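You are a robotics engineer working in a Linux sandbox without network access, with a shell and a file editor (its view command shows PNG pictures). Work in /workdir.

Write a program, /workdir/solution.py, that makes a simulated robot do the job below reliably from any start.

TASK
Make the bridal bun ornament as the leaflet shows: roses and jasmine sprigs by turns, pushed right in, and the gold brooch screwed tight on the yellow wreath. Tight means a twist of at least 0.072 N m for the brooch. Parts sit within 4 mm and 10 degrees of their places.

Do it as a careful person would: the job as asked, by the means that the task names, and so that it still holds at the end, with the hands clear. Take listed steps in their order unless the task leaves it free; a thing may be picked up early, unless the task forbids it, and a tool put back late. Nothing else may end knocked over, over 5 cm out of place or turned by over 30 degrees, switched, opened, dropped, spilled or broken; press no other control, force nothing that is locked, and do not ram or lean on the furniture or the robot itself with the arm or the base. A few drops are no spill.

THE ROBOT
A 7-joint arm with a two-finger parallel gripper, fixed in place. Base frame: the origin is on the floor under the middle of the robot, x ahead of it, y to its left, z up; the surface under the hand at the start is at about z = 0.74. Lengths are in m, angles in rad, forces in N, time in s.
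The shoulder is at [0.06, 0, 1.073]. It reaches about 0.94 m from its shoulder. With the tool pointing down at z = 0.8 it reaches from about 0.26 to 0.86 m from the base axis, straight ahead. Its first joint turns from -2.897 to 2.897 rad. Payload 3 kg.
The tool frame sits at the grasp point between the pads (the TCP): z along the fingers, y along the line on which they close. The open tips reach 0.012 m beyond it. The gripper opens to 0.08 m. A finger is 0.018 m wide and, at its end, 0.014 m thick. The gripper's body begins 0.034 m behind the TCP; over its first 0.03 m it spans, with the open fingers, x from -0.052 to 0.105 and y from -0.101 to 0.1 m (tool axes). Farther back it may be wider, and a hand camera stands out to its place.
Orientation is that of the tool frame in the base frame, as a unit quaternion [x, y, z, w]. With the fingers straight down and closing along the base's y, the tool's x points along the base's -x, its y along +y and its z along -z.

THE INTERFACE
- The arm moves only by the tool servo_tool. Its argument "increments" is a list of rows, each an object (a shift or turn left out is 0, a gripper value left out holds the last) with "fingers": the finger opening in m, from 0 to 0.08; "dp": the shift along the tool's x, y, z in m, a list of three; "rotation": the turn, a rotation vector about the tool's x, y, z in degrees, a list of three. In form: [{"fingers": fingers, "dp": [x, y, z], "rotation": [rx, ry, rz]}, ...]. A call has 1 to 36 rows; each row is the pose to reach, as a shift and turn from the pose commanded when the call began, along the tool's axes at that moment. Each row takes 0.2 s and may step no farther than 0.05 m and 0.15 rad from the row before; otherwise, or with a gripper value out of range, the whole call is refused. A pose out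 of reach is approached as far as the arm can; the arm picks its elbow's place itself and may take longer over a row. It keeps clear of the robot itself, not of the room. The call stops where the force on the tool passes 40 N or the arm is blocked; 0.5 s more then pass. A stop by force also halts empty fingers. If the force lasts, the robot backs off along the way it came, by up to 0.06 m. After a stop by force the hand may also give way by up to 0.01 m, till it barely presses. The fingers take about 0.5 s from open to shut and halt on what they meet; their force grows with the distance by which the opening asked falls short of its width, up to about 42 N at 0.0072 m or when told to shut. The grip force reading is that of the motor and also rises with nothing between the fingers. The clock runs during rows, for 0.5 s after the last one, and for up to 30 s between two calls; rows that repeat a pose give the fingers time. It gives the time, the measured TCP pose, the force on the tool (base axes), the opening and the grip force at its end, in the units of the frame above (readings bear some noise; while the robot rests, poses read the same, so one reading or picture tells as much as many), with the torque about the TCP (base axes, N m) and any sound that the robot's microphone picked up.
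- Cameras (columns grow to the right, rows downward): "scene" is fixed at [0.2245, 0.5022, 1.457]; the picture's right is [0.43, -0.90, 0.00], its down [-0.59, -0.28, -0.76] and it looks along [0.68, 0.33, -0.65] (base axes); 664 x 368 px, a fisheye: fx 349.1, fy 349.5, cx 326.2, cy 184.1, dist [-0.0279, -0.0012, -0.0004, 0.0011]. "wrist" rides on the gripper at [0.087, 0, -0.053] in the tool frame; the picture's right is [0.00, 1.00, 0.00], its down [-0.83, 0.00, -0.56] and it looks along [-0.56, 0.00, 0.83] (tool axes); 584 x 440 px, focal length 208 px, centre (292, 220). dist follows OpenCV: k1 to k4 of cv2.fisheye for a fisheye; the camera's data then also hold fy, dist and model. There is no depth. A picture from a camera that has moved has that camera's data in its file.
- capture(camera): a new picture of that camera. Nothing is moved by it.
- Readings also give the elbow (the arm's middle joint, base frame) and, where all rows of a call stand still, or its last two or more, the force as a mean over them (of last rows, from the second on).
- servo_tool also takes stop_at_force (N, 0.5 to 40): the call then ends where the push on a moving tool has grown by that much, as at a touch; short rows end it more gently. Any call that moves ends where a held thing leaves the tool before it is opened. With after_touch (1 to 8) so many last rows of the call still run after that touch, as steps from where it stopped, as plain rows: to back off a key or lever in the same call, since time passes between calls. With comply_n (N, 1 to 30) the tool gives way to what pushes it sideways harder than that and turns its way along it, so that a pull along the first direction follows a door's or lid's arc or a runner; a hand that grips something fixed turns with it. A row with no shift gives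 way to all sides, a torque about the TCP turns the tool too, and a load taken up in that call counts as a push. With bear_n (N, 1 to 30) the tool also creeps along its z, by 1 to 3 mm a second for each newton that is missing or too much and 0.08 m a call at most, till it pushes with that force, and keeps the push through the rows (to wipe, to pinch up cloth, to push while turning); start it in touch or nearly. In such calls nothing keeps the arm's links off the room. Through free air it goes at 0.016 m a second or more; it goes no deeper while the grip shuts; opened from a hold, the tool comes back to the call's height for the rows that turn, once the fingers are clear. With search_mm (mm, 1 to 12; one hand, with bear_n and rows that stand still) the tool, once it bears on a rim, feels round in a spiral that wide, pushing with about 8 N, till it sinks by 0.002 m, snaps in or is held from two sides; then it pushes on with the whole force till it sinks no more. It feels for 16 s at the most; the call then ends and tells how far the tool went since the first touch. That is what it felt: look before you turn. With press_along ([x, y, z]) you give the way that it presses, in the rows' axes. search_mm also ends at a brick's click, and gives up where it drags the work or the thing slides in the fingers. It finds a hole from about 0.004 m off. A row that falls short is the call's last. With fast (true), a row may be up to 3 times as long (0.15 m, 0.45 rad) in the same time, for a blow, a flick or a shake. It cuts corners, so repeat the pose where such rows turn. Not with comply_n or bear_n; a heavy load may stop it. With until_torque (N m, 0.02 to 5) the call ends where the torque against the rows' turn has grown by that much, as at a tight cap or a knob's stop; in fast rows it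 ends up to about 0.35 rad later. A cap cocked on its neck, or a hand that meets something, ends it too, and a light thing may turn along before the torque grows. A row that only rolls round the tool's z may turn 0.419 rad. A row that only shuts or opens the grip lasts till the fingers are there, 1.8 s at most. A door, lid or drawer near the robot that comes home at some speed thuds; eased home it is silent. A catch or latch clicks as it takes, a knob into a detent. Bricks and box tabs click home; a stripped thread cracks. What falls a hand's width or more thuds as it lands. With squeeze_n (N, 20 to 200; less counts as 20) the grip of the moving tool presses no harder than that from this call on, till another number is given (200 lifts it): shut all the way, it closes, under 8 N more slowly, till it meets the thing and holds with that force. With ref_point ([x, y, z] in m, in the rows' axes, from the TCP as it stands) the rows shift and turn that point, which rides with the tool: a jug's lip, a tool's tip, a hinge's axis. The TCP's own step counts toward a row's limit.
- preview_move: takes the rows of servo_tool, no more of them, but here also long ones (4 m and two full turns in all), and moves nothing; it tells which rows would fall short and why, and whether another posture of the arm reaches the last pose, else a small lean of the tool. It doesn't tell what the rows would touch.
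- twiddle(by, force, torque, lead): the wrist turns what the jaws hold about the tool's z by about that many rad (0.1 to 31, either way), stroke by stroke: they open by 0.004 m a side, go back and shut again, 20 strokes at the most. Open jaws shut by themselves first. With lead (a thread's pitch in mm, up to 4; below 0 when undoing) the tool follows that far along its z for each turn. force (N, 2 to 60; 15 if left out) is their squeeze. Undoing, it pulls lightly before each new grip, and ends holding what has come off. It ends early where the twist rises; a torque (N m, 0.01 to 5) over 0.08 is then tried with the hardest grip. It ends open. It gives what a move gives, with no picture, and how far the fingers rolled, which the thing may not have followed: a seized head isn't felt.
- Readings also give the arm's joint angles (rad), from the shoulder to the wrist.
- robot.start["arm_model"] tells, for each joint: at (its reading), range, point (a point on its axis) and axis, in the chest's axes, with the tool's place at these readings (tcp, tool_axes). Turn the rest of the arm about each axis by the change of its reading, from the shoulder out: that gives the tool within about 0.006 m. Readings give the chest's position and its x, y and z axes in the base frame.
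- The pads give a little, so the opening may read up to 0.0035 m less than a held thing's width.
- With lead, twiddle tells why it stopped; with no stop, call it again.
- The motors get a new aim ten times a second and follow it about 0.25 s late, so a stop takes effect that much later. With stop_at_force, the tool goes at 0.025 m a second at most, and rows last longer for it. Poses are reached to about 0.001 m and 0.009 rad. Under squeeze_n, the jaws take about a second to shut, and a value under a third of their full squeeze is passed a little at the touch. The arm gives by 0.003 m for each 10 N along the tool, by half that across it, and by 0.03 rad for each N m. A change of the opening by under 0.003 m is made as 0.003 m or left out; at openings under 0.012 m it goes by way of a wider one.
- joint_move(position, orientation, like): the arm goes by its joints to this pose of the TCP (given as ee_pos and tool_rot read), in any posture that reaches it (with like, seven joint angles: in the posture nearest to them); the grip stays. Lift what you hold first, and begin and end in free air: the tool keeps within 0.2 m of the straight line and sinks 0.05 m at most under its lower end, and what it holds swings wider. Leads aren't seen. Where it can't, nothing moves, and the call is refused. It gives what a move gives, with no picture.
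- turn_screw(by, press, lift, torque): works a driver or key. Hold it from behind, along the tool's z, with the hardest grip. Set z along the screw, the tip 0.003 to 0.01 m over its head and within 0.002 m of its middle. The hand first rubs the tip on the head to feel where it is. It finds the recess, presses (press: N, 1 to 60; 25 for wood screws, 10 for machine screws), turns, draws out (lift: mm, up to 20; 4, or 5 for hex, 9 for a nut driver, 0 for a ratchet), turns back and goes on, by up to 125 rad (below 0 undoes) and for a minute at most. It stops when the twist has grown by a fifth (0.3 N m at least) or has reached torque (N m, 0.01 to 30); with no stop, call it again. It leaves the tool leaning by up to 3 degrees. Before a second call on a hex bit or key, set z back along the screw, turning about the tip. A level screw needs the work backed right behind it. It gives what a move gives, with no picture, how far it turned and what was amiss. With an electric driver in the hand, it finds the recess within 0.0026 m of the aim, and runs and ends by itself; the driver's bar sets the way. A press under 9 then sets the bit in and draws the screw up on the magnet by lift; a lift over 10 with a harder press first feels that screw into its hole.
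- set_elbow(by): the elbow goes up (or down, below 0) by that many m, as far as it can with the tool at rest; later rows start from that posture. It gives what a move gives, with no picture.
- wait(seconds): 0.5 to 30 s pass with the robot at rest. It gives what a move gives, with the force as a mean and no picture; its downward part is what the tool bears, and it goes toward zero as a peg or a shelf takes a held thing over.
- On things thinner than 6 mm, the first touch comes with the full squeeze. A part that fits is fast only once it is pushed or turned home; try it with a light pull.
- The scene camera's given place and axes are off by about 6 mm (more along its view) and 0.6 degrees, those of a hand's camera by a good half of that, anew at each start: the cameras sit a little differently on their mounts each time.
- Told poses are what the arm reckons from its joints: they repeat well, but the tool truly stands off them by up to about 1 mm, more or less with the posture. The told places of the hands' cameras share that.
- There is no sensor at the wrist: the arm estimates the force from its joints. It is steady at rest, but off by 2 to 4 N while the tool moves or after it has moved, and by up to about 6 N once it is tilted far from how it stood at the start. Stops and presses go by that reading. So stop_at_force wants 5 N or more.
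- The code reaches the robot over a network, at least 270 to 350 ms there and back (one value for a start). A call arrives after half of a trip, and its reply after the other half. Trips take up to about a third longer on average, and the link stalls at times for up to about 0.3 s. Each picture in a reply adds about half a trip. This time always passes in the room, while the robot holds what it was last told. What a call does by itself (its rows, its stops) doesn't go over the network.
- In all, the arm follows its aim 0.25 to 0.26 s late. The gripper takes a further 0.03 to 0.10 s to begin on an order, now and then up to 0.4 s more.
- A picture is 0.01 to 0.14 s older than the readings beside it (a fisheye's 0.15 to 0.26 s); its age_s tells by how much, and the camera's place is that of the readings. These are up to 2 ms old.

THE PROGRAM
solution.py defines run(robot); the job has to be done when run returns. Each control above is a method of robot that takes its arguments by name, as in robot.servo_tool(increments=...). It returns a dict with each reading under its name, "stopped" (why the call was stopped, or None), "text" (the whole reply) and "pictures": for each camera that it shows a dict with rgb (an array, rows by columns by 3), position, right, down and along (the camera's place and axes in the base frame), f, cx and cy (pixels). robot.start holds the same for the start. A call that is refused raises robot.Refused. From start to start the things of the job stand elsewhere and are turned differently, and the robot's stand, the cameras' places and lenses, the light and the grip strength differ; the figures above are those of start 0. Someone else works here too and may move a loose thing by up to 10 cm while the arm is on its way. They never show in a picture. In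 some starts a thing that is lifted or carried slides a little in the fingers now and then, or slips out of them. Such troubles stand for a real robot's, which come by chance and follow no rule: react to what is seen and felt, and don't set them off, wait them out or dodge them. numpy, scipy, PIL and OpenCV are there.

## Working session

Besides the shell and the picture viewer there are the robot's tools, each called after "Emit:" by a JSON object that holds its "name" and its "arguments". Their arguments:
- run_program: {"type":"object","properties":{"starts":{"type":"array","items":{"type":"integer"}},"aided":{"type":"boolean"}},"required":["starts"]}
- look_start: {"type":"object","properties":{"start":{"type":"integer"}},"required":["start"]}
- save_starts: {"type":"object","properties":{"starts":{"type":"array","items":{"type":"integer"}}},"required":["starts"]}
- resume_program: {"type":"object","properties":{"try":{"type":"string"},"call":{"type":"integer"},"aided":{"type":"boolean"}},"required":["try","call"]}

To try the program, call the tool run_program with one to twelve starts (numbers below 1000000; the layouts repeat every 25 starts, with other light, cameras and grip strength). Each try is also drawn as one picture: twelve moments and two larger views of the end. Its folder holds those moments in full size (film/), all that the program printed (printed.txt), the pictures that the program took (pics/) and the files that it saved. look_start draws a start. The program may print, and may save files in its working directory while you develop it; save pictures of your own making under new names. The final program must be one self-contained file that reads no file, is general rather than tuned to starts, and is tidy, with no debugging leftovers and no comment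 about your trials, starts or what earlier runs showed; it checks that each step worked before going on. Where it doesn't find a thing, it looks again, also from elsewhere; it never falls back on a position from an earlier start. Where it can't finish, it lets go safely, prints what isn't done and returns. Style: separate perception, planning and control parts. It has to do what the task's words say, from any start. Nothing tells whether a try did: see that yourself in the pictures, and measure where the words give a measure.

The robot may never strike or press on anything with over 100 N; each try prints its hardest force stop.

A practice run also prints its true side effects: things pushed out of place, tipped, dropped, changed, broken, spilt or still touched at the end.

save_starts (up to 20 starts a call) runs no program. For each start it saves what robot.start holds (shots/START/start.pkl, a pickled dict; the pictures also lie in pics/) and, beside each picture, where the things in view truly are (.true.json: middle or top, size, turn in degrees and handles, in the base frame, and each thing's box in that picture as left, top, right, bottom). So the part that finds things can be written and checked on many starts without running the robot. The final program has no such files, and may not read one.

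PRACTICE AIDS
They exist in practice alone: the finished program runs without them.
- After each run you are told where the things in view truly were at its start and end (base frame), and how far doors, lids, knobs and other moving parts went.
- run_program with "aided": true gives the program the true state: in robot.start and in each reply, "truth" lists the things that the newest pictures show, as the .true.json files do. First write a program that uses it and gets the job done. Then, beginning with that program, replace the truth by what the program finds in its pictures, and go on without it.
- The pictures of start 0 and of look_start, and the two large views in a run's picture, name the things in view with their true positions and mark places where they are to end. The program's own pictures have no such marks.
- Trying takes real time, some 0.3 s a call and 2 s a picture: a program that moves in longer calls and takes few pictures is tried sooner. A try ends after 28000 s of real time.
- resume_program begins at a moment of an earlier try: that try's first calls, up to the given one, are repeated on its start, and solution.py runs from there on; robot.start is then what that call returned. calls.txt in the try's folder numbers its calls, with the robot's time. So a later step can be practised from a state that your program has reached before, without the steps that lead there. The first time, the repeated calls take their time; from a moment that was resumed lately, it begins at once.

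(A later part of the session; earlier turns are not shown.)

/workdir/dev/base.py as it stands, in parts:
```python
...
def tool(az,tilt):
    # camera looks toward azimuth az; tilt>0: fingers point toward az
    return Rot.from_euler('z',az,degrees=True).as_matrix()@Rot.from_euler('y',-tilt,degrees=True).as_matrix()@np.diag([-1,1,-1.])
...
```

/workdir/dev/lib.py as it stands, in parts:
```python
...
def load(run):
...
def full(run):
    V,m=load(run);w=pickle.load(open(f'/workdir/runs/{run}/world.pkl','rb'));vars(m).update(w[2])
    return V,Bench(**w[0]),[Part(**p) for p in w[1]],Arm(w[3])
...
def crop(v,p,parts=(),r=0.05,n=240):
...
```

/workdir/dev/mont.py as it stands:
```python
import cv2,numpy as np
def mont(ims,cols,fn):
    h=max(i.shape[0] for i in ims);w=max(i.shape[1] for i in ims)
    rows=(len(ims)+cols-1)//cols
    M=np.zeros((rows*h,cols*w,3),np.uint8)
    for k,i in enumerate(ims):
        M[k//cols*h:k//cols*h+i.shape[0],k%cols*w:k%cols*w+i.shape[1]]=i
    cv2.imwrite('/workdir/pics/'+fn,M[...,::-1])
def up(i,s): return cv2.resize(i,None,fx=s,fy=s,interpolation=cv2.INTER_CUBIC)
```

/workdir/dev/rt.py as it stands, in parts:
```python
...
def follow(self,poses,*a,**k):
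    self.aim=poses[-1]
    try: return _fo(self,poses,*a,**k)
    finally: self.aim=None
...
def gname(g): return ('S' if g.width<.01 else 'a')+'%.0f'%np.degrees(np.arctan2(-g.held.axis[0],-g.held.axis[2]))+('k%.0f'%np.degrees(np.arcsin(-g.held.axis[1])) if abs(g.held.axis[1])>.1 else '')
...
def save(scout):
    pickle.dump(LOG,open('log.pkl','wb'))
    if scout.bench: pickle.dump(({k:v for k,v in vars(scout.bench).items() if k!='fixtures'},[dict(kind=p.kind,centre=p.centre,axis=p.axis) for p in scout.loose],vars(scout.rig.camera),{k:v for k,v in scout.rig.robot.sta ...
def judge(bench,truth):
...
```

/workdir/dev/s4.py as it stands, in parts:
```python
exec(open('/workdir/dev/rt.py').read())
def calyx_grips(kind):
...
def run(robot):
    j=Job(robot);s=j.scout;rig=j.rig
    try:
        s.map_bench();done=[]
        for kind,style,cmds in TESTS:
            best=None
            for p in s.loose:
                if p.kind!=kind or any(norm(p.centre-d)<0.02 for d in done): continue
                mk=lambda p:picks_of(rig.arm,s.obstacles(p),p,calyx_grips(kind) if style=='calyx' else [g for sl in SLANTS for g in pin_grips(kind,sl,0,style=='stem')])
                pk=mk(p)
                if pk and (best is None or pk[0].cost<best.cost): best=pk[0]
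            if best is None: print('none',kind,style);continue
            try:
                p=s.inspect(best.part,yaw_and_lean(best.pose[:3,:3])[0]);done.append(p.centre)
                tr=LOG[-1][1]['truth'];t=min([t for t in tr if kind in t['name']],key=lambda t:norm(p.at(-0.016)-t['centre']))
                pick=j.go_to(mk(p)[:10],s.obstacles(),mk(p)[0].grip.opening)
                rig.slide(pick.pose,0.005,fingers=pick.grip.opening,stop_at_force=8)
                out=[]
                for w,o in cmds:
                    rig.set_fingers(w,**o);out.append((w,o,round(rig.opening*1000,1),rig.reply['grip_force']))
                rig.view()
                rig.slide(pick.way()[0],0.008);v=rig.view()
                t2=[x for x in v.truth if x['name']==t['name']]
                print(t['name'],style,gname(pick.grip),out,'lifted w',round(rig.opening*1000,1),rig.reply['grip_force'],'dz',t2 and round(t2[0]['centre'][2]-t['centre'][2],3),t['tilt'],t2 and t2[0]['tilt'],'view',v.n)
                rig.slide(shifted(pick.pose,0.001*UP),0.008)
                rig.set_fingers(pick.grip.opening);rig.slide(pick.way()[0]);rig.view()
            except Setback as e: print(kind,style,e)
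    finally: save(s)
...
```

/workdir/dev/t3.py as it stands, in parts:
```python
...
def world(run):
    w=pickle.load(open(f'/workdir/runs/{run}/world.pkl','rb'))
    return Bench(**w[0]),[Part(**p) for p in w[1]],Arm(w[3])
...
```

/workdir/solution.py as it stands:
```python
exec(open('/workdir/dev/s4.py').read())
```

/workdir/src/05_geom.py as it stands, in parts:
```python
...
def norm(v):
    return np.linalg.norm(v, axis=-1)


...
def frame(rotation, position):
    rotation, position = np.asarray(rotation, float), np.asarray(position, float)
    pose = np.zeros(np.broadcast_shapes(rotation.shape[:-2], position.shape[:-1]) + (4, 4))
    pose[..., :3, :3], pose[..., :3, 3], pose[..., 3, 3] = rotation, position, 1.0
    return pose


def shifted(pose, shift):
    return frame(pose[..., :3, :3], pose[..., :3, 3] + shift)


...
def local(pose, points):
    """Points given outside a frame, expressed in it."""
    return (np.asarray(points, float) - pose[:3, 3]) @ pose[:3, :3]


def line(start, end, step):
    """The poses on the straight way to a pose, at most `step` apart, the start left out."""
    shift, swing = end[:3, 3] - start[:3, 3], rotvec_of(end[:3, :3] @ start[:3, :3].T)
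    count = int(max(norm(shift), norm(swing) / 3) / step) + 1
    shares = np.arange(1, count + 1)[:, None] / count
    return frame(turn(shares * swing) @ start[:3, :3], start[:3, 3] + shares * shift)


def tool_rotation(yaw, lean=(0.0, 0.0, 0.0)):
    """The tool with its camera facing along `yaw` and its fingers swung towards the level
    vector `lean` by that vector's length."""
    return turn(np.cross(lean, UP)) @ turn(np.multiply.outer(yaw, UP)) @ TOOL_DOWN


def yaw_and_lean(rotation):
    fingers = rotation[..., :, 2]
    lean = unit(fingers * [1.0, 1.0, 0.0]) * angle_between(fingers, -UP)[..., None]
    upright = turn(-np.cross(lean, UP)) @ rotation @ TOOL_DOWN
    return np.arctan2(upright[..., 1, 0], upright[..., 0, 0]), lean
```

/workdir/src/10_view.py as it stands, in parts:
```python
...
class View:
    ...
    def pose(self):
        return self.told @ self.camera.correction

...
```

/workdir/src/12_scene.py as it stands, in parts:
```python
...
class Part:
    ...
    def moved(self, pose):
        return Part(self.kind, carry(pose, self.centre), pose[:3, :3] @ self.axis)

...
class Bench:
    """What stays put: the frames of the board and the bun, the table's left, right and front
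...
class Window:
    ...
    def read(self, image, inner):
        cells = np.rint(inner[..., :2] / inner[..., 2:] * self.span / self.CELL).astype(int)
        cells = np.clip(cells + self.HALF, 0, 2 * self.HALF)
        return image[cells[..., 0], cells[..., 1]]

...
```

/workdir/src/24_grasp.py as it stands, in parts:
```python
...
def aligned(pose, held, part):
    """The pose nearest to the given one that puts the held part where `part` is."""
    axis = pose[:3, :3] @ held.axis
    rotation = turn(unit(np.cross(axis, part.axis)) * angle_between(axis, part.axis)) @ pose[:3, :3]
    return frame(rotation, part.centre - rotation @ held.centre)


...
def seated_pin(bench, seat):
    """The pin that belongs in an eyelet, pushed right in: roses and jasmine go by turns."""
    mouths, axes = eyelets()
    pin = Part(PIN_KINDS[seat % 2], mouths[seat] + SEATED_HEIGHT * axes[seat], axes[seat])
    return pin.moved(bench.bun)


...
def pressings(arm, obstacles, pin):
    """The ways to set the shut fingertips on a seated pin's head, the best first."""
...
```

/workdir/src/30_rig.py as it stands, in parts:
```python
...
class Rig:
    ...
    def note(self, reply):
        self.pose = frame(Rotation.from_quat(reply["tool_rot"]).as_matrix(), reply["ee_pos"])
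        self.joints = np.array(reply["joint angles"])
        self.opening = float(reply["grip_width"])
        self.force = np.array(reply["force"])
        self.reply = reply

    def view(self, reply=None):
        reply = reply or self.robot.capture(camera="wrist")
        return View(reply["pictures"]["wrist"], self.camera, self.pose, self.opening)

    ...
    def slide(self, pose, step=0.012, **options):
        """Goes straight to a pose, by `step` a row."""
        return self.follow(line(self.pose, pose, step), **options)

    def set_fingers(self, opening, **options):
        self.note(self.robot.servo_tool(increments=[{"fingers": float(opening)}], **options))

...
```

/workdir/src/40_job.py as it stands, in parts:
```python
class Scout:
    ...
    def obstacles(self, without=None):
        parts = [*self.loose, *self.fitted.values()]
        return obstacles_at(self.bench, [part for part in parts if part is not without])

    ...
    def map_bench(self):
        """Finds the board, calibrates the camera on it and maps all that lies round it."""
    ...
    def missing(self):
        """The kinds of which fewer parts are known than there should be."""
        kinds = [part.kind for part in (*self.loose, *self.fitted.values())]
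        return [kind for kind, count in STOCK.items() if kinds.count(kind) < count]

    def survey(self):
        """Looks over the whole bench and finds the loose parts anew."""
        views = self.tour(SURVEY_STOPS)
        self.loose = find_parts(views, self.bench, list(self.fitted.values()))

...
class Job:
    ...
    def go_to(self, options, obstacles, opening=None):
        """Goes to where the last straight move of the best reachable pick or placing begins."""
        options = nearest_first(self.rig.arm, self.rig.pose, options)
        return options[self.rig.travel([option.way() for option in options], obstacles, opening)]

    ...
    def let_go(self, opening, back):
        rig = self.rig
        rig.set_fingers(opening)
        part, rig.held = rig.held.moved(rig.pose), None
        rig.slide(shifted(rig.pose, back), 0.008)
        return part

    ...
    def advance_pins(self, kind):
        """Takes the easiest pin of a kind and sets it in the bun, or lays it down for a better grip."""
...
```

View /workdir/pics/a.png

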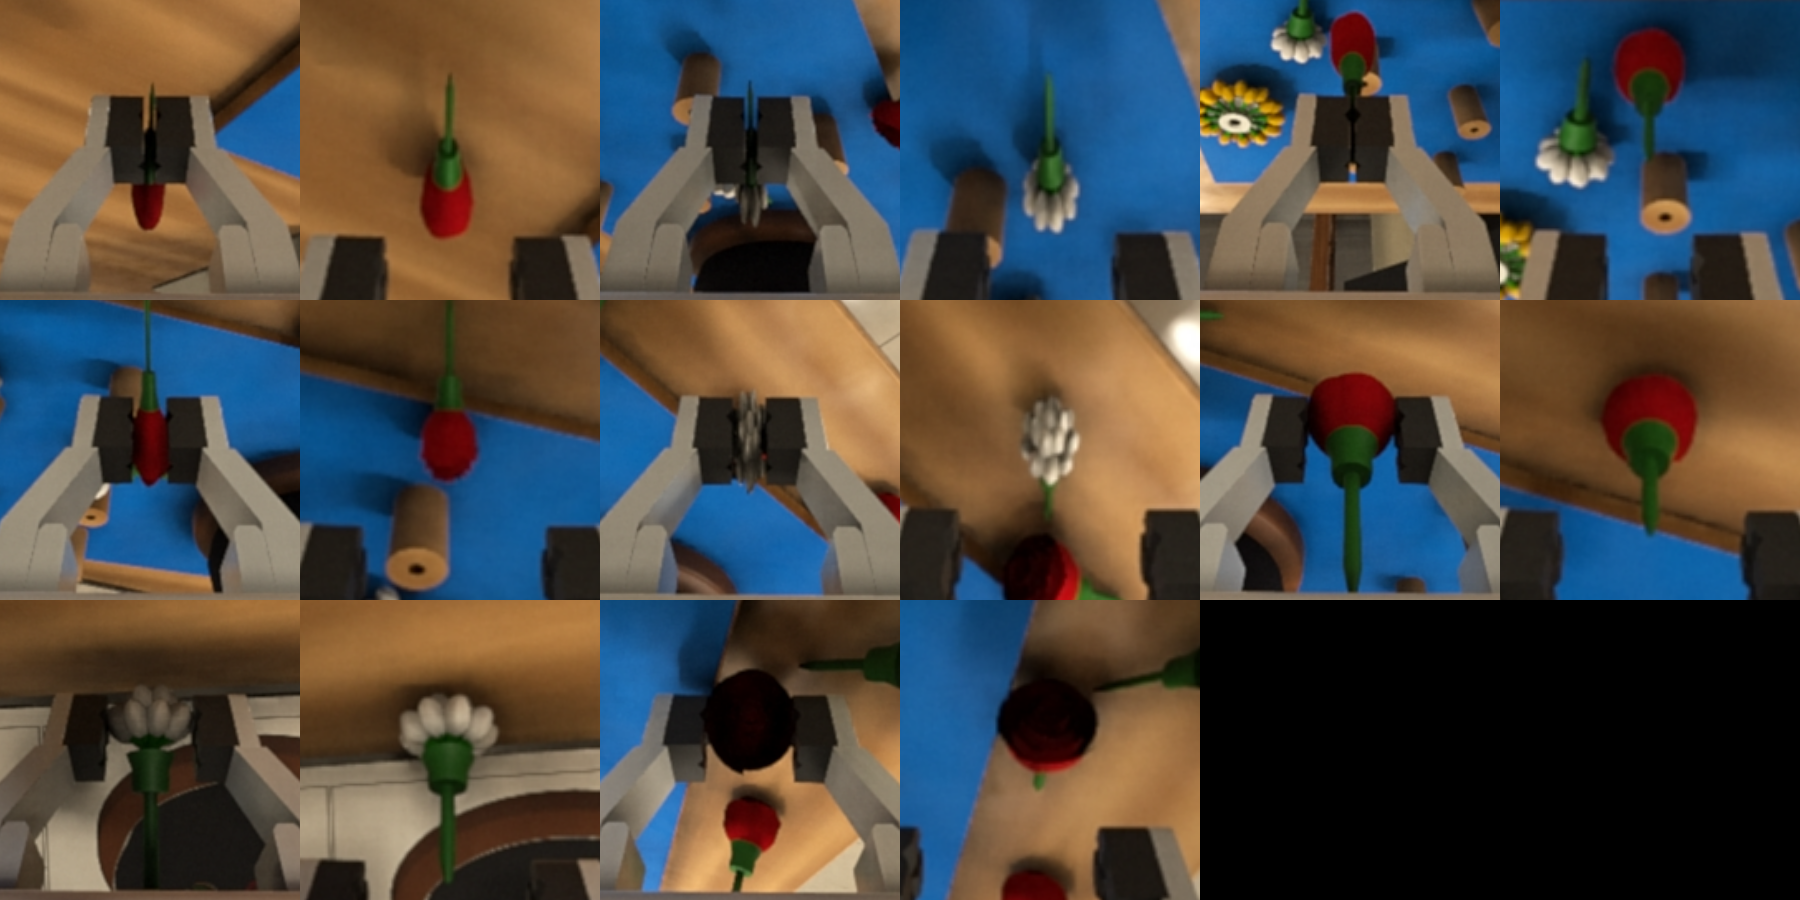

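```bash
cd /workdir && grep -n "view 36" runs/013_start1/dbg.txt; awk '/view 36/{f=1} f' runs/013_start1/dbg.txt | cut -c1-330
```

```text
95:  view 36 close_ups 
  view 36 close_ups 
153.7 run w37.1 F[ 0 -3  1] err [0.3 0.6 0.2] 0.5  
156.5 run w37.1 F[ 2 -2 -1] err [ 0.4 -0.1  0.5] 0.3  
157.6 run w25.5 F[ 2 -1 -1]   
  view 37 run 
160.1 run w25.5 F[ 3 -3  0] err [-0.5  0.6 -0.4] 0.3  
  view 38 run 
162.5 run w25.5 F[ 2 -2  1] err [0.1 0.  0.9] 0.5  
163.5 run w37.4 F[ 3 -3  1]   
165.0 run w37.4 F[ 2 -4  0] err [ 0.4 -0.3 -0.4] 0.2  
  view 39 run 
169.0 close_ups w79.9 F[ 1 -3  0] err [ 0.6 -0.6  0.6] 0.5  
  view 40 close_ups 
171.6 close_ups w79.9 F[ 2 -2 -1] err [ 0.4  1.4 -0.9] 0.4  
  view 41 close_ups 
176.0 run w36.7 F[ 1 -2 -2] err [ 0.1 -1.6  1.3] 0.4  
178.9 run w36.7 F[ 3 -2  1] err [ 0.2 -0.9  0.4] 0.3  
180.6 run w24.8 F[ 3 -2  1]  stopped in row 1: the held thing left the tool; the commanded pose is now the measured one 
  view 42 run 
181.9 run w24.5 F[ 3 -2  0] err [-12.9  -0.5 -34.2] 0.3 stopped in row 2: the held thing left the tool; the commanded pose is now the measured one 
  view 43 run 
183.5 run w24.5 F[ 2 -2  2] err [0.3 0.  0.1] 0.3  
184.7 run w37.4 F[ 2 -2  2]   
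186.3 run w37.4 F[ 3 -1 -1] err [-0.7 -0.3 -0.1] 0.3  
  view 44 run 
192.3 close_ups w79.9 F[ 1 -1 -1] err [-0.8  0.2  1. ] 0.2  
  view 45 close_ups 
194.9 close_ups w79.9 F[ 1 -1  0] err [ 0.   0.8 -1.4] 0.4  
  view 46 close_ups 
199.4 run w36.7 F[ 0 -3  0] err [-0.6  0.1  0.9] 0.4  
202.2 run w36.7 F[ 1 -1 -1] err [ 0.5 -0.2 -0. ] 0.2  
203.4 run w24.1 F[ 1 -2 -1]   
  view 47 run 
204.6 run w24.1 F[ 2 -1  0] err [  0.5 -10.  -38.2] 0.2 stopped in row 1: the held thing left the tool; the commanded pose is now the measured one 
  view 48 run 
206.1 run w24.1 F[ 2 -3  1] err [-0.   0.2  0.2] 0.2  
207.2 run w37.1 F[ 2 -3  1]   
208.8 run w37.1 F[ 1 -3 -1] err [-0.5  0.1 -0.3] 0.3  
  view 49 run 
```

```bash
cd /workdir && python - <<'E'
s=open('dev/s4.py').read()
s=s[:s.index('TESTS=')]
s=s.replace("rig.set_fingers(w,**o);out.append((w,o,round(rig.opening*1000,1),rig.reply['grip_force']))","rig.set_fingers(w,**o);out.append((w,round(rig.opening*1000,1),rig.reply['grip_force'],bool(rig.reply['stopped'])))")
s=s.replace("t2=[x for x in v.truth if x['name']==t['name']]","t2=sorted([x for x in v.truth if x['name']==t['name']],key=lambda x:norm(rig.pose[:3,3]-x['centre']));st=rig.reply['stopped'];fs=[]\n                for _ in range(5): rig.note(robot.wait(seconds=1.5));fs.append(rig.reply['grip_force'])")
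s=s.replace("print(t['name'],","print(t['name'],t['centre'][:2],bool(st),fs,")
s+='''TESTS=[('rose','head',[(0.023,{})]),('jasmine','head',[(0.022,{})]),('rose','head',[(0.021,{})]),('jasmine','head',[(0.020,{})]),
('rose','head',[(0.019,{})]),('jasmine','head',[(0.018,{})]),('rose','head',[(0.017,{})]),('jasmine','head',[(0.015,{})]),
('rose','stem',[(0.003,{})]),('jasmine','stem',[(0.0025,{})])]
'''
open('dev/s4.py','w').write(s)
E
```

```text
(no output)
```

Emit:
{"name": "run_program", "arguments": {"starts": [1], "aided": true}}

```text
start 1: the program ran to its end; ended at 279 s after 153 calls; force stops 0; side effects: none; picture: runs/014_start1/film.png
truly, at the start (base frame, m): rose pin middle [0.725, 0.285, 0.753], turned 166.0 degrees; jasmine sprig middle [0.475, 0.407, 0.765], turned 52.0 degrees; rose pin middle [0.327, 0.72, 0.778], turned -44.0 degrees; jasmine sprig middle [0.511, 0.662, 0.766], turned 54.0 degrees; rose pin middle [0.275, 0.433, 0.766], turned 154.0 degrees; jasmine sprig middle [0.297, 0.725, 0.765], turned -54.0 degrees; rose pin middle [0.416, 0.322, 0.756], turned -95.0 degrees; jasmine sprig middle [0.355, 0.344, 0.749], turned -171.0 degrees; rose pin middle [0.342, 0.39, 0.749], turned 79.0 degrees; jasmine sprig middle [0.507, 0.306, 0.765], turned -161.0 degrees; crown wreath middle [0.213, 0.704, 0.768], turned -45.0 degrees; brooch middle [0.598, 0.318, 0.771], turned 135.0 degrees
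truly, at the end (base frame, m): rose pin middle [0.725, 0.287, 0.753], turned 166.0 degrees; jasmine sprig middle [0.475, 0.408, 0.765], turned 51.0 degrees; rose pin middle [0.329, 0.719, 0.778], turned -32.0 degrees; jasmine sprig middle [0.511, 0.662, 0.766], turned 53.0 degrees; rose pin middle [0.276, 0.433, 0.766], turned 154.0 degrees; jasmine sprig middle [0.297, 0.725, 0.765], turned -54.0 degrees; rose pin middle [0.417, 0.321, 0.756], turned -95.0 degrees; jasmine sprig middle [0.354, 0.344, 0.749], turned -171.0 degrees; rose pin middle [0.342, 0.39, 0.749], turned 79.0 degrees; jasmine sprig middle [0.507, 0.306, 0.765], turned -161.0 degrees; crown wreath middle [0.213, 0.704, 0.768], turned -45.0 degrees; brooch middle [0.598, 0.318, 0.771], turned 135.0 degrees; bun pad middle [0.414, 0.516, 0.793], turned -45.0 degrees; bun board middle [0.407, 0.509, 0.759], turned -45.0 degrees; bun ornament leaflet middle [0.603, 0.736, 0.873], turned -55.0 degrees
rose pin [0.416, 0.322] False [3.1, 3.1, 3.3, 3.3, 3.7] head a50 [(0.023, 24.1, 2.5, False)] lifted w 24.1 3.7 dz 0.044 54 53 view 13
jasmine sprig [0.355, 0.344] False [3.0, 2.9, 3.1, 3.0, 3.3] head a-80 [(0.022, 23.5, 3.2, False)] lifted w 23.5 3.3 dz 0.044 72 72 view 18
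rose pin [0.725, 0.285] False [2.4, 1.8, 1.6, 1.7, 1.8] head a90 [(0.021, 22.1, 2.9, False)] lifted w 21.8 1.8 dz 0.045 90 90 view 23
jasmine sprig [0.511, 0.662] False [3.2, 3.2, 3.5, 2.6, 3.2] head a-160 [(0.02, 21.1, 2.9, False)] lifted w 20.7 3.2 dz 0.044 180 180 view 28
rose pin [0.275, 0.433] False [3.9, 3.7, 3.7, 4.3, 4.1] head a-170 [(0.019, 20.4, 4.0, False)] lifted w 20.4 4.1 dz 0.045 180 180 view 33
none jasmine head
rose pin [0.327, 0.72] False [5.0, 5.6, 5.4, 5.7, 5.7] head a180 [(0.017, 19.7, 5.0, False)] lifted w 19.0 5.7 dz 0.046 180 180 view 38
none jasmine head
none rose stem
jasmine sprig [0.475, 0.407] False [2.5, 2.3, 2.7, 2.7, 2.2] stem S90 [(0.0025, 3.1, 3.3, False)] lifted w 3.1 2.2 dz 0.045 90 90 view 43
```

```bash
cd /workdir && cat > dev/s5.py <<'E'
exec(open('/workdir/dev/rt.py').read())
FORCES=[8,14,20,28,35,10,10,10]
def J(j,tag):
    v=j.rig.view();print(tag,'v',v.n,'F',np.round(j.rig.force,1),'w',round(j.rig.opening*1000,1),j.rig.reply['grip_force'],judge(j.scout.bench,v.truth),(j.rig.reply['stopped'] or '')[:60],j.rig.reply.get('sound',''))
def take(self,picks):
    rig,scout=self.rig,self.scout
    pick=self.go_to(picks,scout.obstacles(),picks[0].grip.opening)
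    rig.view()
    rig.slide(pick.pose,0.005,fingers=pick.grip.opening,stop_at_force=8)
    rig.set_fingers(0.019 if pick.grip.width>0.01 else 0.0025)
    held=pick.part.moved(np.linalg.inv(rig.pose))
    rig.held=replace(held,centre=held.centre*[1,0,1]+pick.grip.held.centre*[0,1,0])
    scout.loose.remove(pick.part)
    rig.slide(pick.way()[0],0.008);J(self,'lifted '+gname(pick.grip))
    return replace(pick.grip,held=rig.held)
def insert(self,placings):
    rig,scout=self.rig,self.scout
    placing=self.go_to(placings,scout.obstacles())
    home=seated_pin(scout.bench,placing.seat)
    rig.view()
    for d in (0.028,0.020,0.014,0.009,0.005)+((0.002,0,-0.002) if len(scout.fitted)==0 else ()):
        rig.slide(aligned(placing.pose,rig.held,replace(home,centre=home.at(d))),0.002,stop_at_force=12);J(self,f' ins{placing.seat} {d}')
    scout.fitted[placing.seat]=self.let_go(LET_GO_OPENING,placing.back);J(self,' let go')
    seat=placing.seat
    rig.set_fingers(0.0)
    placing=self.go_to(pressings(rig.arm,scout.obstacles(scout.fitted[seat]),home),scout.obstacles())
    f=FORCES.pop(0)
    rig.slide(shifted(placing.pose,-0.012*home.axis),0.001,stop_at_force=f)
    J(self,f' press {f} at {(rig.pose[:3,3]-placing.pose[:3,3])@home.axis*1000:.1f}')
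    rig.slide(placing.way()[0]);J(self,' after')
    scout.fitted[seat]=home
Job.take=take;Job.insert=insert
def run(robot):
    j=Job(robot);s=j.scout
    try:
        s.map_bench()
        for k in ['rose']*5+['jasmine']*2:
            try: j.advance_pins(k)
            except Setback as e:
                print('SETBACK',e)
                if j.rig.held: break
                if s.missing(): s.survey()
    finally: save(s)
E
echo "exec(open('/workdir/dev/s5.py').read())" > solution.py
```

```text
(no output)
```

Emit:
{"name": "run_program", "arguments": {"starts": [1], "aided": true}}

```text
start 1: the program ran to its end; ended at 337 s after 176 calls; force stops 0; side effects: juda jasmine4 on the floor; juda rose5 broken; picture: runs/015_start1/film.png
truly, at the start (base frame, m): rose pin middle [0.725, 0.285, 0.753], turned 166.0 degrees; jasmine sprig middle [0.475, 0.407, 0.765], turned 52.0 degrees; rose pin middle [0.327, 0.72, 0.778], turned -44.0 degrees; jasmine sprig middle [0.511, 0.662, 0.766], turned 54.0 degrees; rose pin middle [0.275, 0.433, 0.766], turned 154.0 degrees; jasmine sprig middle [0.297, 0.725, 0.765], turned -54.0 degrees; rose pin middle [0.416, 0.322, 0.756], turned -95.0 degrees; jasmine sprig middle [0.355, 0.344, 0.749], turned -171.0 degrees; rose pin middle [0.342, 0.39, 0.749], turned 79.0 degrees; jasmine sprig middle [0.507, 0.306, 0.765], turned -161.0 degrees; crown wreath middle [0.213, 0.704, 0.768], turned -45.0 degrees; brooch middle [0.598, 0.318, 0.771], turned 135.0 degrees
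truly, at the end (base frame, m): rose pin middle [0.407, 0.562, 0.81], turned -61.0 degrees; jasmine sprig middle [0.475, 0.407, 0.765], turned 52.0 degrees; rose pin middle [0.327, 0.72, 0.778], turned -44.0 degrees; jasmine sprig middle [0.511, 0.662, 0.766], turned 54.0 degrees; rose pin middle [0.456, 0.537, 0.81], turned 116.0 degrees; jasmine sprig middle [0.297, 0.725, 0.765], turned -54.0 degrees; rose pin middle [0.369, 0.523, 0.81], turned 43.0 degrees; jasmine sprig middle [0.246, 0.308, 0.47], turned -83.0 degrees; rose pin middle [0.394, 0.475, 0.809], turned 6.0 degrees; jasmine sprig middle [0.507, 0.306, 0.765], turned -161.0 degrees; crown wreath middle [0.213, 0.704, 0.768], turned -45.0 degrees; brooch middle [0.598, 0.318, 0.771], turned 135.0 degrees; bun pad middle [0.414, 0.516, 0.793], turned -45.0 degrees; bun board middle [0.407, 0.509, 0.759], turned -45.0 degrees; bun ornament leaflet middle [0.603, 0.736, 0.873], turned -55.0 degrees
:-0.2/1.3/-4  
 ins4 0.02 v 32 F [-2.9 -1.5  2.4] w 20.1 3.4 4:18.9/2.1/0 6:-0.2/1.3/-4  
 ins4 0.014 v 33 F [-0.7 -1.4  2. ] w 20.1 3.3 4:13.2/0.9/0 6:-0.2/1.3/-4  
 ins4 0.009 v 34 F [-2.4 -0.4  2.4] w 20.1 3.5 4:8.6/1.6/0 6:-0.2/1.3/-4  
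 ins4 0.005 v 35 F [-0.7 -0.9  1.8] w 20.1 3.1 4:4.2/1.4/0 6:-0.2/1.3/-4  
 let go v 36 F [-1.7 -1.4  1.8] w 32.3 0.1 4:0.1/0.8/-4 6:-0.2/1.3/-4  
 press 14 at -0.8 v 37 F [ 2.5 -1.   1.8] w 0.0 16.6 4:0.1/0.8/-4 6:-0.2/1.3/-4 stopped in row 29: the force on the tool changed by as much  
 after v 38 F [ 0.2 -0.5  0.4] w 0.0 16.7 4:0.1/0.8/-4 6:-0.2/1.3/-4  
lifted a-70 v 42 F [ 0.9 -2.5  0.6] w 20.1 3.3 4:0.1/0.8/-4 6:-0.2/1.3/-4  
 ins8 0.028 v 44 F [ 0.7 -0.2  0. ] w 20.1 3.7 4:0.1/0.8/-4 6:-0.2/1.3/-4  
 ins8 0.02 v 45 F [ 1.6 -1.2  0.3] w 20.1 2.9 4:0.1/0.8/-4 6:-0.2/1.3/-4 8:20.9/0.7/0  
 ins8 0.014 v 46 F [-0.6 -0.5  1.2] w 20.1 3.7 4:0.1/0.8/-4 6:-0.2/1.3/-4 8:14.3/1.1/2  
 ins8 0.009 v 47 F [ 1.7 -0.2  1.2] w 20.1 3.3 4:0.1/0.8/-4 6:-0.2/1.3/-4 8:10.1/1.3/2  
 ins8 0.005 v 48 F [-0.3 -2.6 -0.4] w 20.1 3.3 4:0.1/0.8/-4 6:-0.2/1.3/-4 8:5.7/0.4/1  
 let go v 49 F [ 0.4 -2.   1. ] w 32.3 0.0 4:0.1/0.8/-4 6:-0.2/1.3/-4 8:0.6/1.2/-4  
 press 20 at -8.4 v 50 F [ 0.8 -1.2 17.8] w 0.0 15.8 4:0.1/0.8/-4 6:-0.2/1.3/-4 8:-4.0/1.0/-6  
 after v 51 F [ 0.5 -1.2  0.1] w 0.0 16.5 4:0.1/0.8/-4 6:-0.2/1.3/-4 8:-0.5/1.9/-4  
lifted S120 v 55 F [ 0.8 -2.4  0.2] w 3.1 2.7 4:0.1/0.8/-4 6:-0.2/1.3/-4 8:-0.5/1.9/-4  
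lifted a40 v 60 F [ 2.4 -2.9 -0.7] w 20.4 3.0 4:0.1/0.8/-4 6:-0.2/1.3/-4 8:-0.5/1.9/-4  
 ins2 0.028 v 62 F [ 1.3 -0.6 -0.6] w 20.4 2.9 4:0.1/0.8/-4 6:-0.2/1.3/-4 8:-0.5/1.9/-4  
 ins2 0.02 v 63 F [-1.3 -1.1 -1.2] w 20.4 2.8 2:22.1/0.4/1 4:0.1/0.8/-4 6:-0.2/1.3/-4 8:-0.5/1.9/-4  
 ins2 0.014 v 64 F [ 0.9 -1.1 -1.2] w 20.4 3.3 2:14.5/1.6/0 4:0.1/0.8/-4 6:-0.2/1.3/-4 8:-0.5/1.9/-4  
 ins2 0.009 v 65 F [ 1.2 -1.3  0.4] w 20.7 3.3 2:10.1/0.7/2 4:0.1/0.8/-4 6:-0.2/1.3/-4 8:-0.5/1.9/-4  
 ins2 0.005 v 66 F [ 1.2 -0.9 -2.8] w 20.7 3.3 2:5.7/2.0/2 4:0.1/0.8/-4 6:-0.2/1.3/-4 8:-0.5/1.9/-4  
 let go v 67 F [ 0.9 -1.8 -1.3] w 31.6 0.0 2:0.8/2.0/-4 4:0.1/0.8/-4 6:-0.2/1.3/-4 8:-0.5/1.9/-4  
 press 28 at -5.6 v 68 F [-0.9 -2.7  8.1] w 0.0 17.3 2:-1.4/1.7/-5 4:0.1/0.8/-4 6:-0.2/1.3/-4 8:-0.5/1.9/-4  
 after v 69 F [ 1.4 -2.5 -1.5] w 0.0 17.1 2:0.8/2.0/-4 4:0.1/0.8/-4 6:-0.2/1.3/-4 8:-0.5/1.9/-4  
lifted a-60 v 73 F [ 2.9 -1.3 -0.8] w 19.7 3.8 2:0.8/2.0/-4 4:0.1/0.8/-4 6:-0.2/1.3/-4 8:-0.5/1.9/-4  
SETBACK the arm was held up on its way
```

```bash
cd /workdir && head -24 runs/015_start1/printed.txt | cut -c1-200; tail -12 runs/015_start1/dbg.txt | cut -c1-300; grep "held err" runs/015_start1/dbg.txt | cut -c1-200 | head -60
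```

```text
lifted a50 v 13 F [ 0.9 -0.9 -0.3] w 20.4 3.2   
 ins6 0.028 v 15 F [ 0.8 -0.1  1.2] w 20.4 2.9   
 ins6 0.02 v 16 F [2.1 0.1 1.3] w 20.4 3.0 6:18.7/0.7/0  
 ins6 0.014 v 17 F [ 1.9 -1.3  0.8] w 20.4 3.2 6:12.4/0.9/-1  
 ins6 0.009 v 18 F [ 2.2 -1.3  0.5] w 20.4 2.9 6:8.4/1.5/-1  
 ins6 0.005 v 19 F [ 1.8 -1.2 -1.5] w 20.4 3.1 6:3.4/0.3/-2  
 ins6 0.002 v 20 F [ 0.9 -1.1 -0.7] w 20.4 3.2 6:1.2/1.2/-3  
 ins6 0 v 21 F [-1.5 -1.1  2.9] w 20.4 3.3 6:-0.1/0.7/-1  
 ins6 -0.002 v 22 F [-0.5 -0.3  3.2] w 20.7 4.2 6:-0.1/0.7/0  
 let go v 23 F [ 2.9 -1.   2.4] w 32.3 0.0 6:-0.2/1.3/-4  
 press 8 at -0.7 v 24 F [ 3.5 -1.9  3.9] w 0.0 15.7 6:-0.2/1.3/-4 stopped in row 28: the force on the tool changed by as much  
 after v 25 F [ 1.9 -1.1  1. ] w 0.0 16.0 6:-0.2/1.3/-4  
lifted a70 v 29 F [ 1.5 -1.5 -0.2] w 20.1 3.5 6:-0.2/1.3/-4  
 ins4 0.028 v 31 F [-0.3  0.2  1. ] w 20.1 3.9 6:-0.2/1.3/-4  
 ins4 0.02 v 32 F [-2.9 -1.5  2.4] w 20.1 3.4 4:18.9/2.1/0 6:-0.2/1.3/-4  
 ins4 0.014 v 33 F [-0.7 -1.4  2. ] w 20.1 3.3 4:13.2/0.9/0 6:-0.2/1.3/-4  
 ins4 0.009 v 34 F [-2.4 -0.4  2.4] w 20.1 3.5 4:8.6/1.6/0 6:-0.2/1.3/-4  
 ins4 0.005 v 35 F [-0.7 -0.9  1.8] w 20.1 3.1 4:4.2/1.4/0 6:-0.2/1.3/-4  
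 let go v 36 F [-1.7 -1.4  1.8] w 32.3 0.1 4:0.1/0.8/-4 6:-0.2/1.3/-4  
 press 14 at -0.8 v 37 F [ 2.5 -1.   1.8] w 0.0 16.6 4:0.1/0.8/-4 6:-0.2/1.3/-4 stopped in row 29: the force on the tool changed by as much  
 after v 38 F [ 0.2 -0.5  0.4] w 0.0 16.7 4:0.1/0.8/-4 6:-0.2/1.3/-4  
lifted a-70 v 42 F [ 0.9 -2.5  0.6] w 20.1 3.3 4:0.1/0.8/-4 6:-0.2/1.3/-4  
 ins8 0.028 v 44 F [ 0.7 -0.2  0. ] w 20.1 3.7 4:0.1/0.8/-4 6:-0.2/1.3/-4  
 ins8 0.02 v 45 F [ 1.6 -1.2  0.3] w 20.1 2.9 4:0.1/0.8/-4 6:-0.2/1.3/-4 8:20.9/0.7/0  
  view 69 J 
321.7 close_ups w79.6 F[ 1 -1 -1] err [ 0.2 -0.4  1.2] 0.3  
  view 70 close_ups 
323.7 close_ups w79.6 F[0 1 0] err [-0.1 -0.6 -0.6] 0.1  
  view 71 close_ups 
327.2 take w36.7 F[ 2 -1  0] err [ 0.4 -0.  -0.1] 0.2  
  view 72 take 
330.4 take w36.7 F[ 0 -1  1] err [0.3 0.8 0.3] 0.2  
331.6 take w20.4 F[ 1 -1  0]   
334.1 take w19.7 F[ 3 -1 -1] err [-0.  -0.4 -0.8] 0.1  
  view 73 J held err(tool) [-0.3  0.3  0.6] dtilt -2 tilt 72
336.8 insert w18.7 F[ 1 -2  0] err [-56.3  15.5 -38.7] 40.2 stopped in row 7: the held thing left the tool; the commanded pose is now the measured one 
  view 13 J held err(tool) [-0.8  1.2  1.1] dtilt 0 tilt 54
  view 14 insert held err(tool) [-1.3 -0.4 -1.6] dtilt 1 tilt 24
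  view 15 J held err(tool) [-0.7 -0.7 -1. ] dtilt 2 tilt 23
  view 16 J held err(tool) [-1.5 -0.8 -0.6] dtilt -0 tilt 25
  view 17 J held err(tool) [-0.8 -0.9 -0.8] dtilt -1 tilt 26
  view 18 J held err(tool) [-1.  -0.5 -0.3] dtilt -1 tilt 26
  view 19 J held err(tool) [-0.9 -0.6 -1. ] dtilt -2 tilt 27
  view 20 J held err(tool) [-1.3 -1.2 -0.4] dtilt -3 tilt 28
  view 21 J held err(tool) [-0.7 -0.7 -0.5] dtilt -1 tilt 26
  view 22 J held err(tool) [ 1.2 -0.7  1.2] dtilt -0 tilt 25
  view 29 J held err(tool) [-2.  -0.1  1. ] dtilt -0 tilt 90
  view 30 insert held err(tool) [-1.3 -0.3  0.5] dtilt -0 tilt 25
  view 31 J held err(tool) [-1.5 -0.3  0.7] dtilt 0 tilt 25
  view 32 J held err(tool) [-1.5  0.1  1.1] dtilt -0 tilt 25
  view 33 J held err(tool) [-1.6  0.2  1.1] dtilt -0 tilt 25
  view 34 J held err(tool) [-0.8  0.   1.4] dtilt -0 tilt 25
  view 35 J held err(tool) [-1.4 -0.3  0.3] dtilt 0 tilt 25
  view 42 J held err(tool) [-0.9 -0.   0.8] dtilt -1 tilt 72
  view 43 insert held err(tool) [0.4 0.1 1.2] dtilt -1 tilt 26
  view 44 J held err(tool) [-0.6  0.9  1.9] dtilt -1 tilt 26
  view 45 J held err(tool) [-0.2 -0.1  1.3] dtilt -0 tilt 25
  view 46 J held err(tool) [-0.3  1.2  0.7] dtilt 2 tilt 23
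  view 47 J held err(tool) [-1.   0.7  0.3] dtilt 2 tilt 23
  view 48 J held err(tool) [-0.5  0.6  0.4] dtilt 1 tilt 24
  view 55 J held err(tool) [-1.1  0.8  0.6] dtilt -0 tilt 180
  view 56 check_grip held err(tool) [-1.4 -0.2 -0.4] dtilt -0 tilt 100
  view 60 J held err(tool) [-2.2  0.9  0.8] dtilt 1 tilt 72
  view 61 insert held err(tool) [-0.1  0.5  1.3] dtilt 1 tilt 24
  view 62 J held err(tool) [0.4 0.5 1. ] dtilt 1 tilt 24
  view 63 J held err(tool) [0.4 0.6 1.4] dtilt 1 tilt 24
  view 64 J held err(tool) [0.3 1.2 1.1] dtilt 0 tilt 25
  view 65 J held err(tool) [0.5 1.  1.2] dtilt 2 tilt 23
  view 66 J held err(tool) [0.2 1.7 0.8] dtilt 2 tilt 23
  view 73 J held err(tool) [-0.3  0.3  0.6] dtilt -2 tilt 72
```

View /workdir/runs/015_start1/film.png

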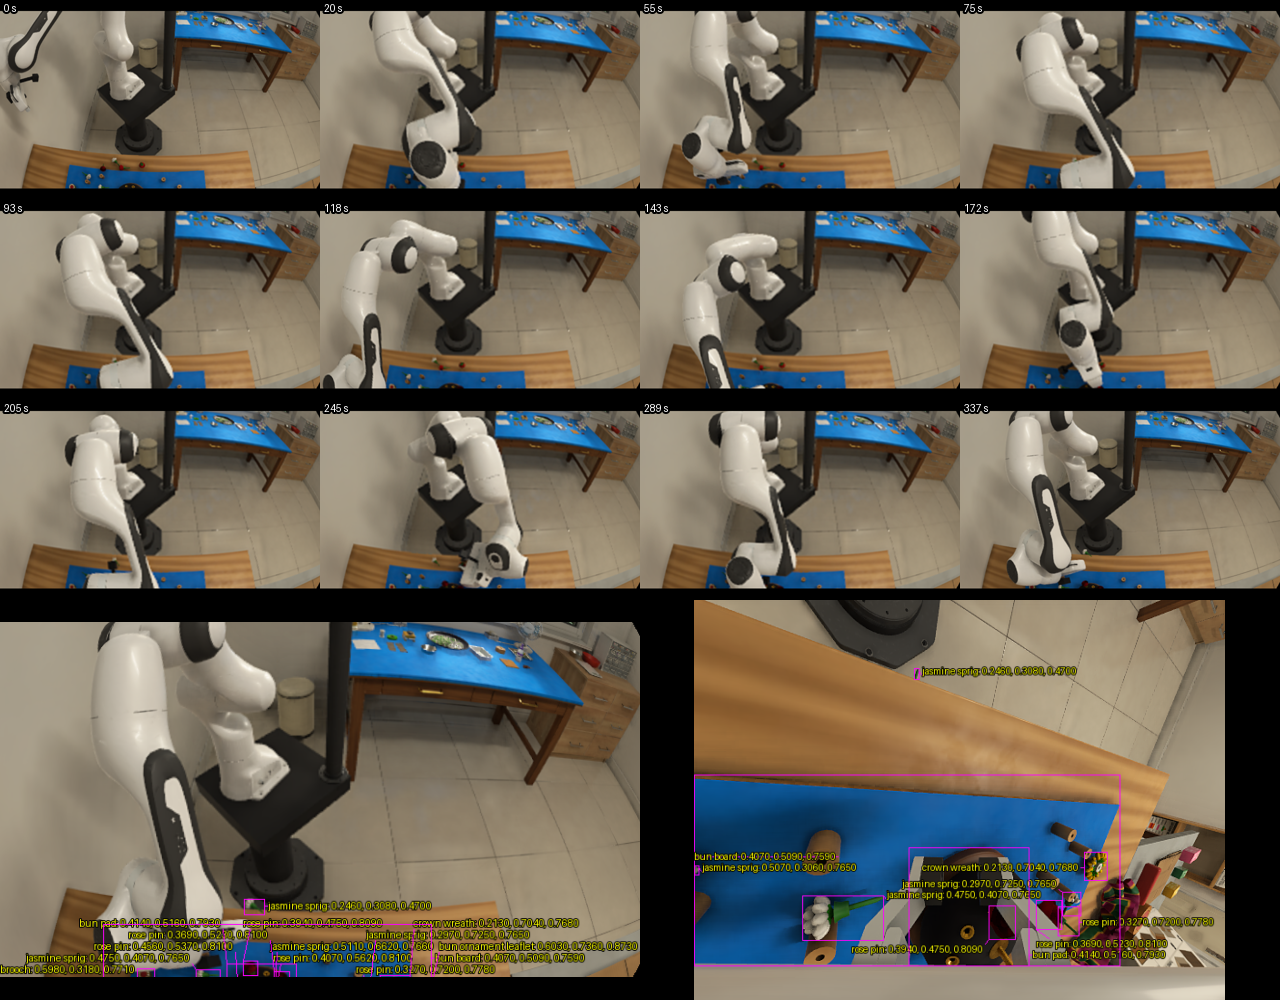

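```bash
cd /workdir && cat > /tmp/a.py <<'E'
exec(open('/workdir/dev/lib.py').read())
V,B,P,arm=full('015_start1')
ims=[crop(V[i],V[i].tool[:3,3],r=0.05,n=360) for i in (13,15,19,23,42,44,55,62,67,69,72,73)]
mont(ims,4,'a.png')
E
python /tmp/a.py; tail -4 runs/015_start1/calls.txt
```

```text
173 331.6 s servo_tool
174 334.1 s servo_tool
175 334.4 s capture
176 336.8 s servo_tool
```

View /workdir/pics/a.png

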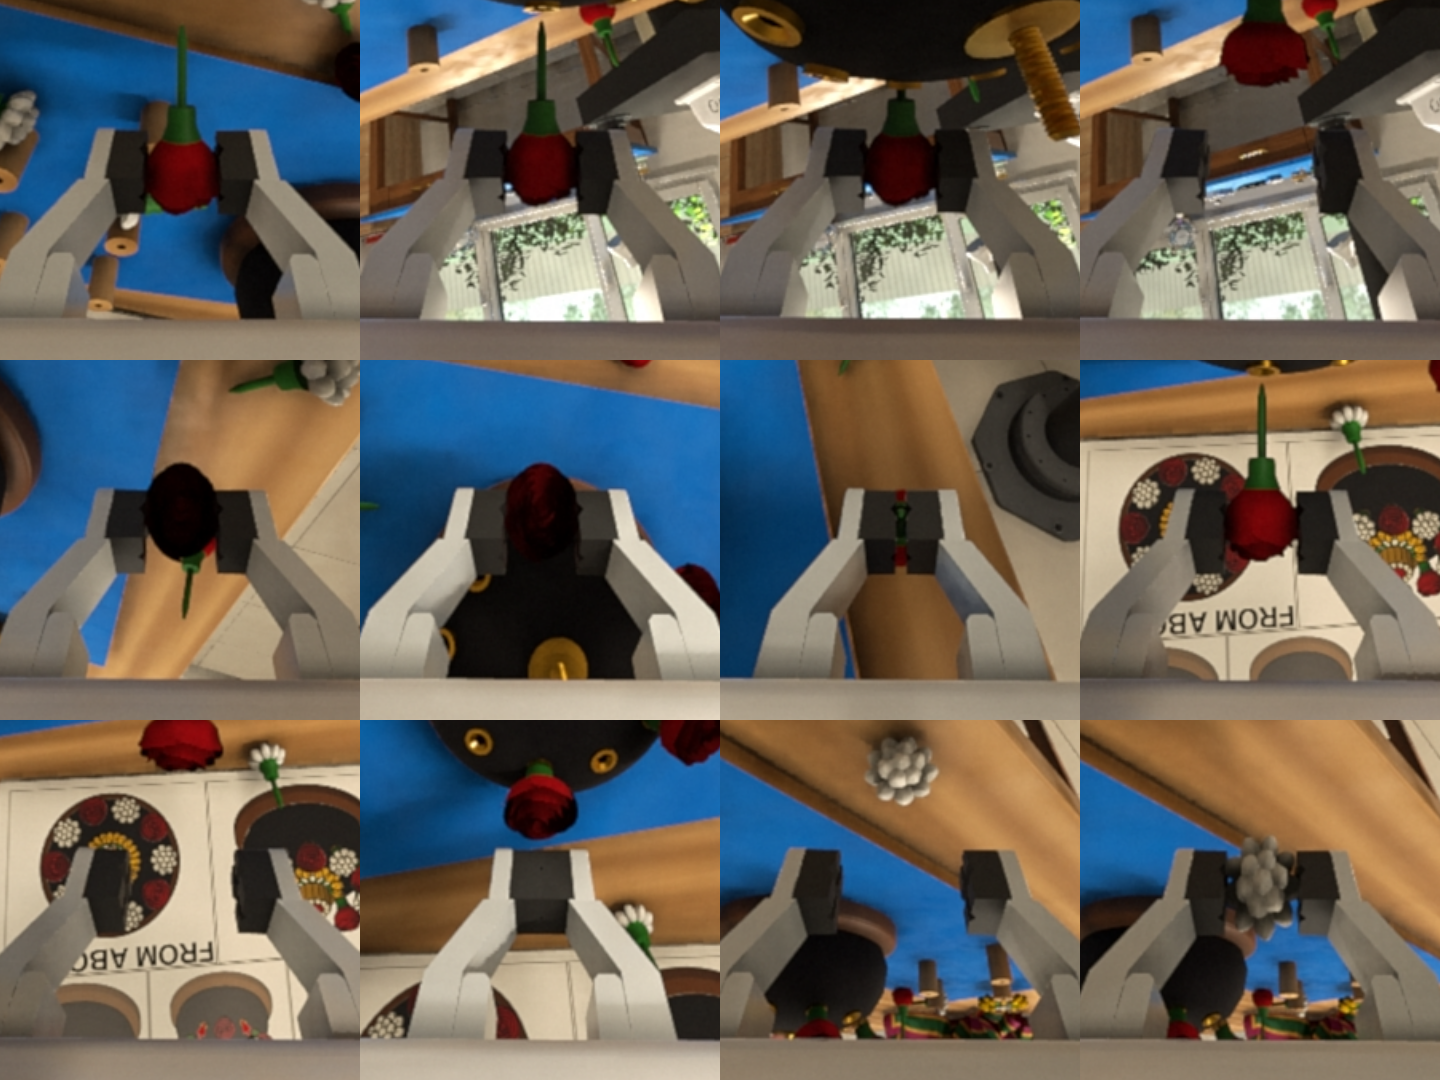

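```bash
cd /workdir && cat > dev/s6.py <<'E'
exec(open('/workdir/dev/rt.py').read())
def run(robot):
    rig=Rig(robot);p0=rig.pose.copy()
    w=pickle.load(open('/workdir/runs/015_start1/world.pkl','rb'));B=Bench(**w[0])
    def J():
        v=rig.view();t=min([t for t in v.truth if 'jasmine' in t['name']],key=lambda t:norm(rig.pose[:3,3]-t['centre']))
        print(round(rig.reply['clock'],1),np.round(local(B.board,rig.pose[:3,3])*1000),'w',round(rig.opening*1000,1),rig.reply['grip_force'],np.round(local(rig.pose,t['centre'])*1000,1),t['tilt'],rig.reply['stopped'])
    J()
    goal=frame(tool_rotation(yaw_and_lean(p0[:3,:3])[0]),p0[:3,3]+0.04*UP+0.05*B.board[:3,1])
    for q in line(p0,goal,0.02):
        rig.follow(np.array([q]));J()
    for k in range(4):
        rig.slide(shifted(goal,0.1*B.board[:3,0]*(k%2==0)),0.04);J()
E
echo "exec(open('/workdir/dev/s6.py').read())" > solution.py
```

```text
(no output)
```

Emit:
{"name": "resume_program", "arguments": {"try": "015_start1", "call": 175, "aided": true}}

```text
start 1: the program ran to its end; ended at 348 s after 17 calls; force stops 0; side effects: juda rose5 broken; picture: runs/016_start1/film.png
truly, at the start (base frame, m): rose pin middle [0.725, 0.285, 0.753], turned 166.0 degrees; jasmine sprig middle [0.475, 0.407, 0.765], turned 52.0 degrees; rose pin middle [0.327, 0.72, 0.778], turned -44.0 degrees; jasmine sprig middle [0.511, 0.662, 0.766], turned 54.0 degrees; rose pin middle [0.275, 0.433, 0.766], turned 154.0 degrees; jasmine sprig middle [0.297, 0.725, 0.765], turned -54.0 degrees; rose pin middle [0.416, 0.322, 0.756], turned -95.0 degrees; jasmine sprig middle [0.355, 0.344, 0.749], turned -171.0 degrees; rose pin middle [0.342, 0.39, 0.749], turned 79.0 degrees; jasmine sprig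 middle [0.507, 0.306, 0.765], turned -161.0 degrees; crown wreath middle [0.213, 0.704, 0.768], turned -45.0 degrees; brooch middle [0.598, 0.318, 0.771], turned 135.0 degrees
truly, at the end (base frame, m): rose pin middle [0.407, 0.562, 0.81], turned -61.0 degrees; jasmine sprig middle [0.475, 0.407, 0.765], turned 52.0 degrees; rose pin middle [0.327, 0.72, 0.778], turned -44.0 degrees; jasmine sprig middle [0.511, 0.662, 0.766], turned 54.0 degrees; rose pin middle [0.456, 0.537, 0.81], turned 116.0 degrees; jasmine sprig middle [0.297, 0.725, 0.765], turned -54.0 degrees; rose pin middle [0.369, 0.523, 0.81], turned 43.0 degrees; jasmine sprig middle [0.372, 0.277, 0.749], turned -142.0 degrees; rose pin middle [0.394, 0.475, 0.809], turned 6.0 degrees; jasmine sprig middle [0.507, 0.306, 0.765], turned -161.0 degrees; crown wreath middle [0.213, 0.704, 0.768], turned -45.0 degrees; brooch middle [0.598, 0.318, 0.771], turned 135.0 degrees; bun pad middle [0.414, 0.516, 0.793], turned -45.0 degrees; bun board middle [0.407, 0.509, 0.759], turned -45.0 degrees; bun ornament leaflet middle [0.603, 0.736, 0.873], turned -55.0 degrees
334.4 [  91. -165.   50.] w 20.7 3.8 [-13.   -0.4  12. ] 72 None
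335.9 [  91. -152.   60.] w 20.4 3.7 [-12.5  -0.4  11.5] 69 None
337.4 [  91. -141.   71.] w 20.4 3.3 [-12.9  -0.5  11. ] 67 None
338.9 [  91. -127.   81.] w 20.4 3.2 [-12.7  -0.4  11.8] 65 None
340.4 [  92. -115.   90.] w 20.4 2.9 [-13.6  -0.5  11.2] 62 None
342.2 [ 185. -115.   90.] w 18.7 0.2 [ -4.8 -51.6  76.7] 90 stopped in row 3: the held thing left the tool; the commanded pose is now the measured one
344.0 [  91. -114.   90.] w 18.7 0.1 [-37.  -87.2  76.8] 90 None
345.8 [ 191. -115.   90.] w 18.7 0.0 [ -9. -48.  76.] 90 None
347.6 [  91. -115.   90.] w 18.7 0.1 [-37.4 -87.1  76.8] 90 None
```

```bash
cd /workdir && python - <<'E'
s=open('dev/s6.py').read()
s=s[:s.index("    for q in line")]+'''    rig.slide(goal,0.01);J()
    for k in range(4):
        rig.slide(shifted(goal,0.1*B.board[:3,0]*(k%2==0)),0.008);J()
    for k in range(4):
        rig.slide(shifted(goal,0.1*B.board[:3,0]*(k%2==0)),0.04);J()
'''
open('dev/s6.py','w').write(s)
E
```

```text
(no output)
```

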